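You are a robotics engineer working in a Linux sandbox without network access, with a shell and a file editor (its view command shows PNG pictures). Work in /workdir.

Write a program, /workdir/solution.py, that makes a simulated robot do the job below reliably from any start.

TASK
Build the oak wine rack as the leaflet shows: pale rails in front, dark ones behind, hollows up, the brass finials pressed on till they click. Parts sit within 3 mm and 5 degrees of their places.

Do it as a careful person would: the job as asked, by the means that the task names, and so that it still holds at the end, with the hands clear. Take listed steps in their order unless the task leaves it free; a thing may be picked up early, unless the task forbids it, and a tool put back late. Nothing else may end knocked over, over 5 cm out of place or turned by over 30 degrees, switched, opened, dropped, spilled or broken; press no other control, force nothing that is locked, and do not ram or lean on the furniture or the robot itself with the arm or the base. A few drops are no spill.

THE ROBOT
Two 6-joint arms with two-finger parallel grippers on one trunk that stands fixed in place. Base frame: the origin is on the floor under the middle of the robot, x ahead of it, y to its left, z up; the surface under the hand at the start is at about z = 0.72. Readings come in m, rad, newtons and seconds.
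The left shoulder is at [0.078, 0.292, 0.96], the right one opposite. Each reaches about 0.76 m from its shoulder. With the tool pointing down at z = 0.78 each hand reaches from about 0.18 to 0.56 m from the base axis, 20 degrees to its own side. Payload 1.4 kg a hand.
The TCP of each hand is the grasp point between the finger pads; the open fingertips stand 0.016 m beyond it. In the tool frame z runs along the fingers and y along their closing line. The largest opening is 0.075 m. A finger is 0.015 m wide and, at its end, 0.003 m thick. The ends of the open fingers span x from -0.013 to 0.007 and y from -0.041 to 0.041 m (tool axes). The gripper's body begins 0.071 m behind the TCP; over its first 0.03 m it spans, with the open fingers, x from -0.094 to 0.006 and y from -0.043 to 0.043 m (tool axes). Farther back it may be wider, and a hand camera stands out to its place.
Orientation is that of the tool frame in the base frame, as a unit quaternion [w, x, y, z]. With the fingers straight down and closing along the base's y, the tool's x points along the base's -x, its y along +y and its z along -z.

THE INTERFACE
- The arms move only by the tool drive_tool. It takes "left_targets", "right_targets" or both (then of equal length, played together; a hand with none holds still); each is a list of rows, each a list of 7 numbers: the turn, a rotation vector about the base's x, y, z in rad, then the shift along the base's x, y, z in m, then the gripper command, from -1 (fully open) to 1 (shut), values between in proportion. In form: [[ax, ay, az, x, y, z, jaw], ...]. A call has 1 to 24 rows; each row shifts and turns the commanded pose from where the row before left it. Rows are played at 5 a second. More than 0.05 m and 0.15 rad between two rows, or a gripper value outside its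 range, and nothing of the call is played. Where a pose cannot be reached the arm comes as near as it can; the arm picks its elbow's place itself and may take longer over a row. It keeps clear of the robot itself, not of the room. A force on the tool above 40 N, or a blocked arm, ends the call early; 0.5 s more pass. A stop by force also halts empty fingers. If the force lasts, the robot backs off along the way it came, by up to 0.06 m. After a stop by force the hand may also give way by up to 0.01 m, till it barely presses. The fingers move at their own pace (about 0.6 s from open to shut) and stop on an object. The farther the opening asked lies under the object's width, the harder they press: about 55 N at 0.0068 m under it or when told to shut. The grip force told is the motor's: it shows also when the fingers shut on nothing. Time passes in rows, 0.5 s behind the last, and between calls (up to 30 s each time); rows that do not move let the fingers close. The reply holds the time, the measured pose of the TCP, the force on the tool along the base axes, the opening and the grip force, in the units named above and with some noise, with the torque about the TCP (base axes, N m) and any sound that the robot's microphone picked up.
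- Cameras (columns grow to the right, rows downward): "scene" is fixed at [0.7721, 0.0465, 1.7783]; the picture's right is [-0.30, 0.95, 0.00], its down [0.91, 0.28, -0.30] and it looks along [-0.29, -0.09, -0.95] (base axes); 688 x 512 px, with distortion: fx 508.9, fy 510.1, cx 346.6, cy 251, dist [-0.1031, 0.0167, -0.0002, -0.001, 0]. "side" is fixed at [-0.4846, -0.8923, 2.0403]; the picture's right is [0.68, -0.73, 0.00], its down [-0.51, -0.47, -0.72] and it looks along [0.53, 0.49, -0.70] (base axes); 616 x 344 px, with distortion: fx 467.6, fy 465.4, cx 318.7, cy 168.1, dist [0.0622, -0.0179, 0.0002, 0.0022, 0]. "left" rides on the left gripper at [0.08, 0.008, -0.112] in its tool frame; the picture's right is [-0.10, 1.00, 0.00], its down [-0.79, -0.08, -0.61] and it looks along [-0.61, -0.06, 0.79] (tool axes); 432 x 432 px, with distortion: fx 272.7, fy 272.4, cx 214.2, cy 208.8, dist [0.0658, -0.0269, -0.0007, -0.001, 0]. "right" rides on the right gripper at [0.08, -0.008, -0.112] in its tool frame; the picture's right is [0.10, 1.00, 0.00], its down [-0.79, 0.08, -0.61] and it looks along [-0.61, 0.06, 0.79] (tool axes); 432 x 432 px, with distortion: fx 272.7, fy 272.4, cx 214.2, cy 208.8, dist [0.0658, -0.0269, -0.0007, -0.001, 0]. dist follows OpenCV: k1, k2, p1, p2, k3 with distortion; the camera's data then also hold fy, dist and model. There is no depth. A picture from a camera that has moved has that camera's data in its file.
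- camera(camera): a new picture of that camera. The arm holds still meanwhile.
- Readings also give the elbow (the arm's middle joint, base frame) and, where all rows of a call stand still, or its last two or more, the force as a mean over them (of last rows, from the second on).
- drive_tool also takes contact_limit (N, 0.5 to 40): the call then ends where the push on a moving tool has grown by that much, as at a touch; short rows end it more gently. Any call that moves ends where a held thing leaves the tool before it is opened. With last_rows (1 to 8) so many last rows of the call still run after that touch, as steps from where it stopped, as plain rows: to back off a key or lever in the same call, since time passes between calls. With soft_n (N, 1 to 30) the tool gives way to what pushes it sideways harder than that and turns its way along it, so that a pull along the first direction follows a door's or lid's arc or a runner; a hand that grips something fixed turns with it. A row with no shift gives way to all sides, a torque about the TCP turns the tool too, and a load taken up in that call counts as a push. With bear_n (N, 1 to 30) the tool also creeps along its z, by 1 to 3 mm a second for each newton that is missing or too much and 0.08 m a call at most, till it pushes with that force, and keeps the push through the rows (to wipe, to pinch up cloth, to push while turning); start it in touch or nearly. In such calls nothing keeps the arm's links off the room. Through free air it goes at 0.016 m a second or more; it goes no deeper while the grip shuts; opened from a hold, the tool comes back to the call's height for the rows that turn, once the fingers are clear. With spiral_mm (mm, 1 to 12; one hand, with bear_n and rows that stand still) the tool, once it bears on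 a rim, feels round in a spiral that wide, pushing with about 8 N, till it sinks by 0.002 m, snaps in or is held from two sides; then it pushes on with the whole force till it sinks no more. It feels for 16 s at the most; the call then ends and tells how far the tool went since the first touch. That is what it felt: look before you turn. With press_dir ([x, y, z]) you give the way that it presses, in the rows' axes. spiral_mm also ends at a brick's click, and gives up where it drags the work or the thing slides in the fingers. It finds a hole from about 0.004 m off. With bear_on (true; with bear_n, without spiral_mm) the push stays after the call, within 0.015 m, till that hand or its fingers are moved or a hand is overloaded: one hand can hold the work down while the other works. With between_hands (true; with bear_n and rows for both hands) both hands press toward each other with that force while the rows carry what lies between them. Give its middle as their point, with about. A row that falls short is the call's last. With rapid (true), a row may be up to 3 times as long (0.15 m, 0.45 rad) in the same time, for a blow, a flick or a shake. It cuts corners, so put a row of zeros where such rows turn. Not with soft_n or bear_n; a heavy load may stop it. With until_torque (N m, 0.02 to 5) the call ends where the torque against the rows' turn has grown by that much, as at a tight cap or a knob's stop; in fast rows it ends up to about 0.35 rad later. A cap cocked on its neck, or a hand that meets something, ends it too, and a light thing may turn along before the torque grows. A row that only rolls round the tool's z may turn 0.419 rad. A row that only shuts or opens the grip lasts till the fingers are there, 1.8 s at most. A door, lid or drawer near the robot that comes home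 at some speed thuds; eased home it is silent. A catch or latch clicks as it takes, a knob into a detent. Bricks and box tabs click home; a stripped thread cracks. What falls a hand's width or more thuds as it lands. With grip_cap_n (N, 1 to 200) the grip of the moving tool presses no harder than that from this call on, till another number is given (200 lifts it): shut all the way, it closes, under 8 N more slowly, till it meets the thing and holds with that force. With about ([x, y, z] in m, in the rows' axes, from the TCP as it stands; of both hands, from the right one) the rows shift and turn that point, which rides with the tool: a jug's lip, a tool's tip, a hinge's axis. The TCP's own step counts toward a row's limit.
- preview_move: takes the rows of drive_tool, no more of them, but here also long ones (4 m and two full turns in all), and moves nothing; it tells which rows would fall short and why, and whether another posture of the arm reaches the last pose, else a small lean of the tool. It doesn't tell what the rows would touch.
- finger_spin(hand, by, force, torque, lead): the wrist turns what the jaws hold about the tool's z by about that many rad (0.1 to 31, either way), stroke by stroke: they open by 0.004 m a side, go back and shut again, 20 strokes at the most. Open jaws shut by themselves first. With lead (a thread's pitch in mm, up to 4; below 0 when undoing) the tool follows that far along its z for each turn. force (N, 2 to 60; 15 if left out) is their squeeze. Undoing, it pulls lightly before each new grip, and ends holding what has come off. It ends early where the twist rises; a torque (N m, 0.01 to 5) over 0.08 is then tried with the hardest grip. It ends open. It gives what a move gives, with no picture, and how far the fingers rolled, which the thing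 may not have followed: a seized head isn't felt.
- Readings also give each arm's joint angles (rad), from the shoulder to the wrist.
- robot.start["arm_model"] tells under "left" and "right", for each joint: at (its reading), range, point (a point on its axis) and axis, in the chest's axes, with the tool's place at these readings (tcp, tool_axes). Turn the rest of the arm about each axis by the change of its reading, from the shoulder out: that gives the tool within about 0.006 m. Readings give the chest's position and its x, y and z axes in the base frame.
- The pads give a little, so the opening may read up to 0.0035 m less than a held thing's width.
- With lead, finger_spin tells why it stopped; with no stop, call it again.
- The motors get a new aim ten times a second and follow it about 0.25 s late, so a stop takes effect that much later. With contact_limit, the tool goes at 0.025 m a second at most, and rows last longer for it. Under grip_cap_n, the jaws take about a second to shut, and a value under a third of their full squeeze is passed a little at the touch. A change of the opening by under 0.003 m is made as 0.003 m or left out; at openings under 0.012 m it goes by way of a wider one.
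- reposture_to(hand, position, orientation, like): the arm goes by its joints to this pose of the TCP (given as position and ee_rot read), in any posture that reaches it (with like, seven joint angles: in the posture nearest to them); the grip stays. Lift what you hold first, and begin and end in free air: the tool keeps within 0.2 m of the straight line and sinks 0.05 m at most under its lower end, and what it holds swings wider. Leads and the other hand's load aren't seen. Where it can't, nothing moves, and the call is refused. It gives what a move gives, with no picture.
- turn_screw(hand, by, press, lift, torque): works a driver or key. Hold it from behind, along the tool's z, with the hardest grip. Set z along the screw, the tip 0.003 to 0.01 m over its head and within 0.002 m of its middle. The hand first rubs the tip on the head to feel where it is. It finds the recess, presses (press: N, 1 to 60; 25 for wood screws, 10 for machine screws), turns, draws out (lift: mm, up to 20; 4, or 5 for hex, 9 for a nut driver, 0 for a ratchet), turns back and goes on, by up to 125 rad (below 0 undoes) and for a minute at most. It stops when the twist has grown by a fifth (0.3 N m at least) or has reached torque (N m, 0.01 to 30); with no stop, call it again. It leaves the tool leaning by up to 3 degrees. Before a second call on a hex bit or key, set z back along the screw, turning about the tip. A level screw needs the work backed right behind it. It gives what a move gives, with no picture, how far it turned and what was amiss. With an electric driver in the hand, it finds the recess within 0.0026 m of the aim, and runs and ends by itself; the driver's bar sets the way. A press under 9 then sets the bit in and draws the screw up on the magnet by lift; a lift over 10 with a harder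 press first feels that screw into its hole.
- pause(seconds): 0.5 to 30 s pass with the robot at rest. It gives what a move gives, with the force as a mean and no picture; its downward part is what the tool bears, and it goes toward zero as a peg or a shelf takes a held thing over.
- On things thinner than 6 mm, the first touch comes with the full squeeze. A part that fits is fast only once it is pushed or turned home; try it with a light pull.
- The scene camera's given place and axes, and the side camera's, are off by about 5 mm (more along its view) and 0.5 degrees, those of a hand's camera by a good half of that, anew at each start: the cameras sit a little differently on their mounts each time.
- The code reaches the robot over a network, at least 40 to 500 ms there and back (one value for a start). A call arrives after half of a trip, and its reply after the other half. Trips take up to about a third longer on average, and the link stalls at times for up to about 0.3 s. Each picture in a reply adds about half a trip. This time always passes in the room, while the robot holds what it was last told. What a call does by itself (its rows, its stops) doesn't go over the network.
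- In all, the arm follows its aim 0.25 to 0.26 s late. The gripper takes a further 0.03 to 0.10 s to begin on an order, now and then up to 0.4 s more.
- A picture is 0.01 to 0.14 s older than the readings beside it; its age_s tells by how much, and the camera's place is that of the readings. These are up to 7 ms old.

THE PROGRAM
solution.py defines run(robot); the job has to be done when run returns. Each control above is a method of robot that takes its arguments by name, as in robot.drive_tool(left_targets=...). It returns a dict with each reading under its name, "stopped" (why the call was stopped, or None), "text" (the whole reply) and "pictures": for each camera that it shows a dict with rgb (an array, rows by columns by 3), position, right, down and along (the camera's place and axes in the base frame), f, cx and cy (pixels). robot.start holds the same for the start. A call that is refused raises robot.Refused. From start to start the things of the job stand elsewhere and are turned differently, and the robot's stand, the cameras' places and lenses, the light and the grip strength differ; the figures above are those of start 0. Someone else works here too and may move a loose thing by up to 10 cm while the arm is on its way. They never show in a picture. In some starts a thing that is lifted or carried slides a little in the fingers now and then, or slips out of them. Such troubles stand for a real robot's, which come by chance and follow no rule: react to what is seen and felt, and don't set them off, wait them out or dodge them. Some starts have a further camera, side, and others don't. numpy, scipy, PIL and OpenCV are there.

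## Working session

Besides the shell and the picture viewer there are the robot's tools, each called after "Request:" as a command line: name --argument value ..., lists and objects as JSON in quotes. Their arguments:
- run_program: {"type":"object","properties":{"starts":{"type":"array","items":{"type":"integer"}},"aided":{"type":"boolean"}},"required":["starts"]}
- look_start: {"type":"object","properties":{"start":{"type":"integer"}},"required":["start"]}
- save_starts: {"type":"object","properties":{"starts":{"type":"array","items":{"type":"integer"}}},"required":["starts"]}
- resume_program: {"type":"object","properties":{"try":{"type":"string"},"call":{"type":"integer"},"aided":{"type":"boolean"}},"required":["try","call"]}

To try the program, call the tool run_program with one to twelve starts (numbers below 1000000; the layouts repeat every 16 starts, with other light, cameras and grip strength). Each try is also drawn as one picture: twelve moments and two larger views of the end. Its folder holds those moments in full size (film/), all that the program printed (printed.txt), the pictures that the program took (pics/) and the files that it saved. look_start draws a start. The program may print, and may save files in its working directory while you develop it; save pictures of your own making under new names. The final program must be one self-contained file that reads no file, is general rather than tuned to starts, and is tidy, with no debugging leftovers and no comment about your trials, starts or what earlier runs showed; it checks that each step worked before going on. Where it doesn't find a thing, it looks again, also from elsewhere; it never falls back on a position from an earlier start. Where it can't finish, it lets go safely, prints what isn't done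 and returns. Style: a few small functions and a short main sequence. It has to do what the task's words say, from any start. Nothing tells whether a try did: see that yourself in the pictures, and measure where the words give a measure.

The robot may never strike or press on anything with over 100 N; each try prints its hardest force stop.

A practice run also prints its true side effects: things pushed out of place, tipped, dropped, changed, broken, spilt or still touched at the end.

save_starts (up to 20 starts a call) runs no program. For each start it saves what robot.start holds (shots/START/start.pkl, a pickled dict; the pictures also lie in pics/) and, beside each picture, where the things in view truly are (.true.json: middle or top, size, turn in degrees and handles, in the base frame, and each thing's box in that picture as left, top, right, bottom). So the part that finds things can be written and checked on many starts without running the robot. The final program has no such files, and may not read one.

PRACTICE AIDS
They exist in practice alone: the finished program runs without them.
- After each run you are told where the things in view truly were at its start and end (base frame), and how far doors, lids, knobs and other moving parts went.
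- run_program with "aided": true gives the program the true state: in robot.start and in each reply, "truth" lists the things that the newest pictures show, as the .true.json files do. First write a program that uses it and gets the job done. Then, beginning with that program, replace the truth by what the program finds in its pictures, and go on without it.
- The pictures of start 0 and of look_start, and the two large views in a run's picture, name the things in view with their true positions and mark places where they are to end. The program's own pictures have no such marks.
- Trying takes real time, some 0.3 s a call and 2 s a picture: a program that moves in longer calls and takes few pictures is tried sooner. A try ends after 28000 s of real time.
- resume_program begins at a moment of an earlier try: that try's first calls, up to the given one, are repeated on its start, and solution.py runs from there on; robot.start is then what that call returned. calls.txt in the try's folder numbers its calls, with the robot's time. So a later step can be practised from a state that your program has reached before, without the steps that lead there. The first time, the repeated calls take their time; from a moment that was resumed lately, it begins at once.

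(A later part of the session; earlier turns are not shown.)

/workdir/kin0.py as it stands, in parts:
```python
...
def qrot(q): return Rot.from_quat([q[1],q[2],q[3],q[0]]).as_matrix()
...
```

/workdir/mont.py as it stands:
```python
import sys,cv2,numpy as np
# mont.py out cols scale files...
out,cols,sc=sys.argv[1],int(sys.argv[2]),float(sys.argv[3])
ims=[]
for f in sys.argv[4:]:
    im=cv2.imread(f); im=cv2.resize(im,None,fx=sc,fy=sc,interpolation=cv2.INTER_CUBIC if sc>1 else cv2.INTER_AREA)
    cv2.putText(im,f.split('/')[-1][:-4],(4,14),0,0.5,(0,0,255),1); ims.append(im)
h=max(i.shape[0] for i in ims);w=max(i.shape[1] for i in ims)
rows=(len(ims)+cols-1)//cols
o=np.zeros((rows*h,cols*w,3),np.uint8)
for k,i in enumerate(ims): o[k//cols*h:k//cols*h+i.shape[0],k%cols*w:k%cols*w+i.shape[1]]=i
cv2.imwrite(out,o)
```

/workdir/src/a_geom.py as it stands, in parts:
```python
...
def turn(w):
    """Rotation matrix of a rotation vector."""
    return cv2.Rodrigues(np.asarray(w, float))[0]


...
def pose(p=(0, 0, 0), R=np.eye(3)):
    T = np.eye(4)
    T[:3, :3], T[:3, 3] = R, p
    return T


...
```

View /workdir/v/m.png

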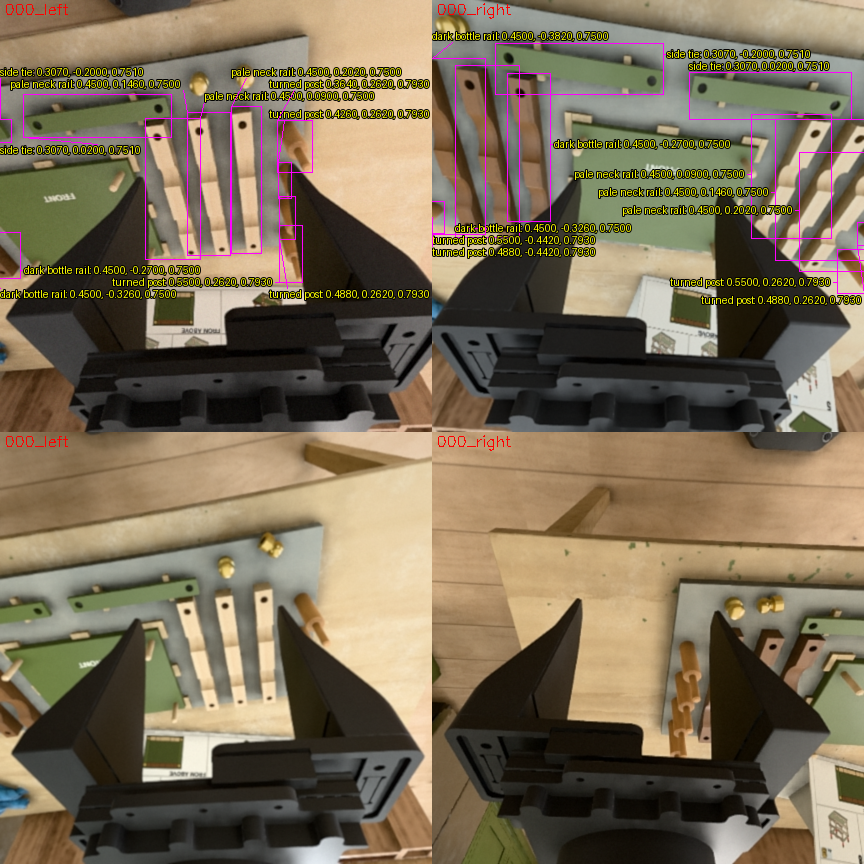

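```bash
cd /workdir && export OMP_NUM_THREADS=1 && python - <<'E'
import pickle,numpy as np
for s in (0,1,5,11):
    st=pickle.load(open(f'shots/{s}/start.pkl','rb'))
    print({k:v for k,v in st.items() if k in('left_position','left_ee_rot','chest position','chest axes','left_joint angles','left_gripper_width')})
    print(st['arm_model']['left']['point'][:2],st['arm_model']['right']['point'][:2],st['pictures']['left']['position'],st['pictures']['left']['right'],list(st['pictures']))
print(st['arm_model']['left'].keys(),[k for k in st])
L=pickle.load(open('runs/004_start0/log.pkl','rb'));print(type(L),L.keys() if isinstance(L,dict) else len(L))
e=L['log'][5];print(e['o']['text'])
E
cat runs/004_start0/solution.py; python mont.py v/m.png 1 2.0 runs/004_start0/pics/000_side.png
```

```text
{'left_position': [0.2842, 0.1747, 0.9962], 'left_ee_rot': [0.003, 0.001, 1.0, -0.008], 'left_gripper_width': 0.0749, 'left_joint angles': [0.429, 0.082, 0.0, 1.676, 1.374, 1.559, 0.429], 'chest position': [0.0002, -0.0, 0.9601], 'chest axes': [[1.0, -0.0004, 0.0], [0.0004, 1.0, 0.0], [0.0, 0.0, 1.0]]}
[[0.06, 0.3, -0.0409], [0.0782, 0.2916, 0.0]] [[0.06, -0.3, -0.0409], [0.0769, -0.2893, 0.0]] [0.2035 0.1845 1.1075] [ 0.097   0.9952 -0.0132] ['scene', 'right', 'left', 'side']
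{'left_position': [0.3252, 0.2256, 0.9964], 'left_ee_rot': [0.0, 0.001, 1.0, 0.006], 'left_gripper_width': 0.075, 'left_joint angles': [0.243, 0.178, 0.0, 1.567, 1.398, 1.583, 0.241], 'chest position': [0.0001, 0.0001, 0.9599], 'chest axes': [[1.0, -0.0004, 0.0], [0.0004, 1.0, 0.0], [0.0, 0.0, 1.0]]}
[[0.06, 0.3, -0.0409], [0.0794, 0.2952, 0.0]] [[0.06, -0.3, -0.0409], [0.0781, -0.3085, 0.0]] [0.2452 0.2324 1.108 ] [0.0988 0.995  0.0128] ['scene', 'right', 'left', 'side']
{'left_position': [0.3146, 0.1089, 0.9588], 'left_ee_rot': [0.001, 0.002, 1.0, -0.004], 'left_gripper_width': 0.075, 'left_joint angles': [0.565, 0.314, 0.0, 1.545, 1.278, 1.564, 0.562], 'chest position': [-0.0001, -0.0001, 0.9601], 'chest axes': [[1.0, -0.0004, 0.0], [0.0004, 1.0, 0.0], [0.0, 0.0, 1.0]]}
[[0.06, 0.3, -0.0409], [0.0769, 0.2893, 0.0]] [[0.06, -0.3, -0.0409], [0.0773, -0.29, 0.0]] [0.2348 0.1184 1.0705] [ 0.102   0.9947 -0.0079] ['scene', 'right', 'left', 'side']
{'left_position': [0.3199, 0.2242, 1.006], 'left_ee_rot': [-0.011, 0.001, 1.0, 0.0], 'left_gripper_width': 0.075, 'left_joint angles': [0.243, 0.182, 0.0, 1.529, 1.454, 1.566, 0.241], 'chest position': [0.0, 0.0002, 0.9601], 'chest axes': [[1.0, 0.0, 0.0], [0.0, 1.0, 0.0], [0.0, 0.0, 1.0]]}
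[[0.06, 0.3, -0.0409], [0.0794, 0.2952, 0.0]] [[0.06, -0.3, -0.0409], [0.0786, -0.3073, 0.0]] [0.2421 0.2319 1.1199] [ 0.0977  0.9952 -0.0021] ['scene', 'right', 'left', 'side']
dict_keys(['at', 'range', 'point', 'axis', 'slides', 'tcp', 'tool_axes']) ['stopped', 'text', 'clock', 'left_position', 'left_ee_rot', 'left_contact_force', 'left_ft_torque', 'left_gripper_width', 'left_grasp_force', 'left_joint angles', 'left_elbow', 'right_position', 'right_ee_rot', 'right_contact_force', 'right_ft_torque', 'right_gripper_width', 'right_grasp_force', 'right_joint angles', 'right_elbow', 'chest position', 'chest axes', 'pictures', 'arm_model']
<class 'dict'> dict_keys(['log', 'start', 'O'])
clock: 6.0
left_position: [0.5077, 0.1979, 0.9204]
left_ee_rot: [0.296, -0.001, 0.955, -0.004]
left_contact_force: [-0.4, -0.5, -0.3]
left_ft_torque: [-0.01, -0.01, -0.02]
left_gripper_width: 0.0749
left_grasp_force: 0.1
left_joint angles: [0.253, 0.377, 0.0, 1.679, 0.499, 1.705, 0.213]
left_elbow: [0.173, 0.2711, 1.205]
right_position: [0.3161, -0.1091, 0.9897]
right_ee_rot: [0.005, -0.001, 1.0, 0.01]
right_contact_force: [0.7, -0.1, -0.2]
right_ft_torque: [-0.02, -0.01, 0.01]
right_gripper_width: 0.0749
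right_grasp_force: 0.0
right_joint angles: [0.562, 0.307, 0.0, 1.429, 1.386, 1.559, 0.56]
right_elbow: [0.1441, -0.2469, 1.212]
left joints allow a turn about the tool's z of: [2.269, -1.92]
chest position: [0.0002, -0.0, 0.9601]
chest axes: [[1.0, 0.0, 0.0], [0.0, 1.0, 0.0], [0.0, 0.0, 1.0]]
import sys,time; sys.path.insert(0,'/workdir')
from dev0 import *
def run(robot):
    log=[];t0=time.time()
    A={s:Arm(robot,s,log) for s in ['left','right']}
    L=A['left'];M=Ry(-0.6)@DOWN
    p=np.array([0.5,0.2,0.92]);L.go(p,M)
    for ax in range(3):
        for d in [2]*6+[-2]*12+[2]*6:
            p=p+np.eye(3)[ax]*d*1e-3;L.go(p,M)
    for k in range(3): 
        o=robot.pause(seconds=2.0);print(o['left_position'],o['left_contact_force'])
    print('time',time.time()-t0)
    A['left'].go([0.3,0.4,1.0],Ry(-0.3)@DOWN);A['right'].go([0.3,-0.4,1.0],Ry(-0.3)@DOWN)
    A['left'].shot('scene')
    rng=np.random.default_rng(1)
    tr=robot.start['truth'];pl=[x['centre'] for x in tr if x['name']=='pale neck rail']
    O=np.array([pl[0][0]+0.02,min(q[1] for q in pl)-0.18,0])
    for side,sg in [('left',1),('right',-1)]:
        a=A[side];n=0
        while n<20:
            y=rng.uniform(-0.05,0.26)*sg;p=O+[rng.uniform(-0.17,0.1),y,rng.uniform(0.83,0.92)]
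            if abs(y)>0.17:p[2]=max(p[2],0.885)
            M=Rz(rng.uniform(-1.6,1.6))@Ry(-rng.uniform(0,0.8))@DOWN
            if a.K.margin(p,M)[0]<6: continue
            q,_=a.K.ik(p,M,a.q)
            ok=True
            for f in np.linspace(0,1,12):
                b,B,_=a.K.fk(a.q+(q-a.q)*f);cam=b+B@[0.08,0,-0.112]
                for x,m in [(b,0.035),(cam,0.045)]:
                    if x[2]<(0.848 if abs(x[1]-O[1])>0.27 else 0.79)+m: ok=False
            if not ok: continue
            a.go(p,M);a.shot();n+=1
        a.go([0.35,0.25*sg,0.98],Ry(-0.3)@DOWN);a.go([0.3,0.4*sg,1.0],Ry(-0.3)@DOWN)
    print('time',time.time()-t0)
    pickle.dump(dict(log=log,start=robot.start,O=O),open('log.pkl','wb'))
```

View /workdir/v/m.png

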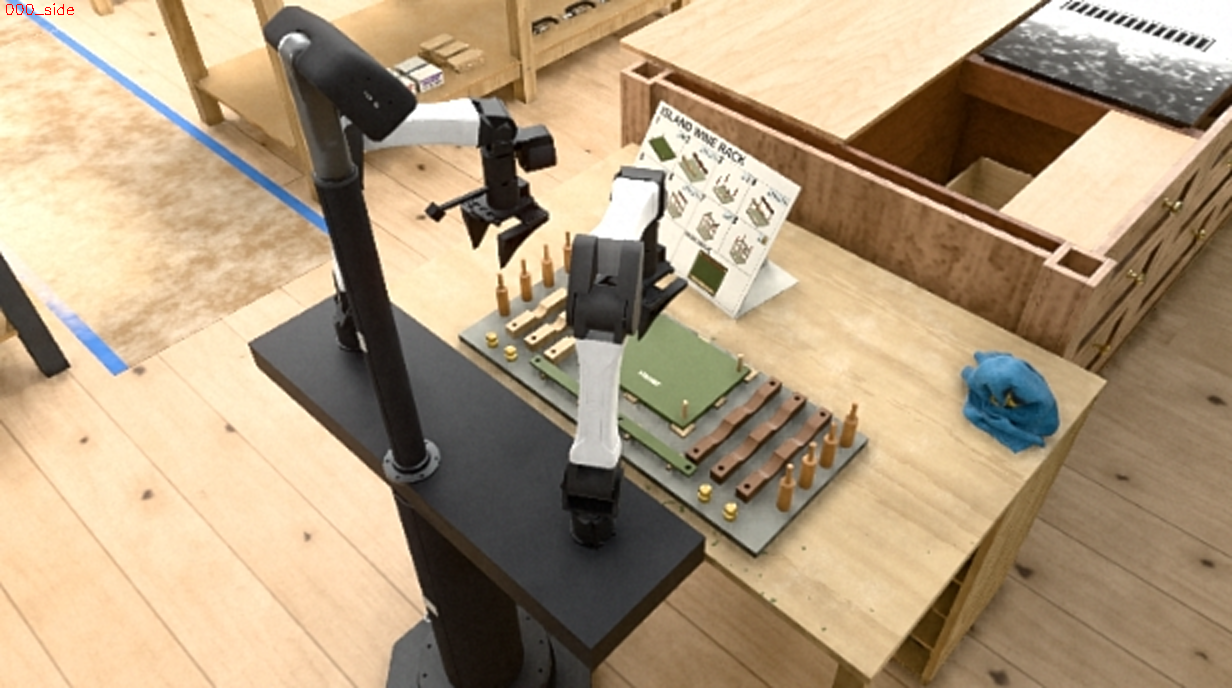

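```bash
cd /workdir && export OMP_NUM_THREADS=1 && cat > t7.py <<'E'
import pickle,numpy as np
for f in('a_geom',):exec(open(f'src/{f}.py').read())
from kin0 import qrot
from scipy.optimize import least_squares
np.set_printoptions(precision=5,suppress=True,linewidth=200)
D=[]
for s in(0,1):
    for e in pickle.load(open(f'runs/004_start{s}/log.pkl','rb'))['log']:
        if e['kind']=='pic' and e['cam']!='scene':
            o=e['o'];sd=e['side'];g=1 if sd=='left' else -1;j=np.array(o[sd+'_joint angles'])
            D.append((g,np.array([-g*j[0],j[1],j[3]-np.pi/2,j[4],g*(j[5]-np.pi/2),-g*j[6]]),pose(o[sd+'_position'],qrot(o[sd+'_ee_rot'])),np.array(o['chest position'])))
def fk(x,g,q):
    T=pose([x[0],g*x[1],0.96+x[2]])
    for ax,a,l in zip([Z,Y,Y,Y,Z,X],q,[[x[3],0,0],[0,0,x[4]],[x[5],0,x[6]],[x[7],0,0],[0,0,0],[x[8],0,x[9]]]):
        T=T@pose(R=turn(ax*a))@pose(l)
    return T@pose(R=np.array([-Z,Y,X]).T)
f=lambda x:np.concatenate([gap(fk(x,g,q),T)*[1,1,1,.2,.2,.2] for g,q,T,c in D])
x0=[.06,.3,0,.02,.264,.245,.06,.074,.1663,-.044]
r=least_squares(f,x0);print(r.x,f(x0).reshape(-1,6).std(0),f(x0).reshape(-1,6).mean(0),r.fun.reshape(-1,6).std(0))
print(np.array([d[3] for d in D]).std(0))
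st=pickle.load(open('shots/0/start.pkl','rb'));print(st['arm_model']['left'])
E
python t7.py
```

```text
[ 0.06015  0.29992 -0.00019  0.01987  0.26414  0.24488  0.06009  0.07395  0.16641 -0.04406] [0.00026 0.00027 0.00032 0.00022 0.00022 0.00024] [-0.00002  0.00001  0.00001  0.00002  0.00007  0.00001] [0.00026 0.00027 0.00031 0.00022 0.00022 0.00024]
[0.00005 0.00005 0.0001 ]
{'at': [0.42987, 0.08168, 0.0, 1.67552, 1.37375, 1.55875, 0.42935], 'range': [[-2.58309, 3.01942], [-1.53589, 2.05949], [0.0, 0.0], [0.03491, 3.05433], [-1.53589, 1.53589], [0.03491, 3.10669], [-2.05949, 2.05949]], 'point': [[0.06, 0.3, -0.0409], [0.0782, 0.2916, 0.0], [0.0782, 0.2916, 0.0], [0.0978, 0.2827, 0.2631], [0.3267, 0.1777, 0.2767], [0.3633, 0.1609, 0.2031], [0.3276, 0.1768, 0.1674]], 'axis': [[0.0, 0.0, -1.0], [0.4168, 0.909, 0.0], [0.0, 0.0, 0.0], [0.4168, 0.909, 0.0], [0.4168, 0.909, 0.0], [0.9089, -0.4168, 0.0107], [-0.0047, 0.0154, 0.9999]], 'slides': [False, False, False, False, False, False, False], 'tcp': [0.2842, 0.1748, 0.0362], 'tool_axes': [[-1.0, 0.0006, -0.0047], [0.0007, 0.9999, -0.0154], [0.0047, -0.0154, -0.9999]]}
```

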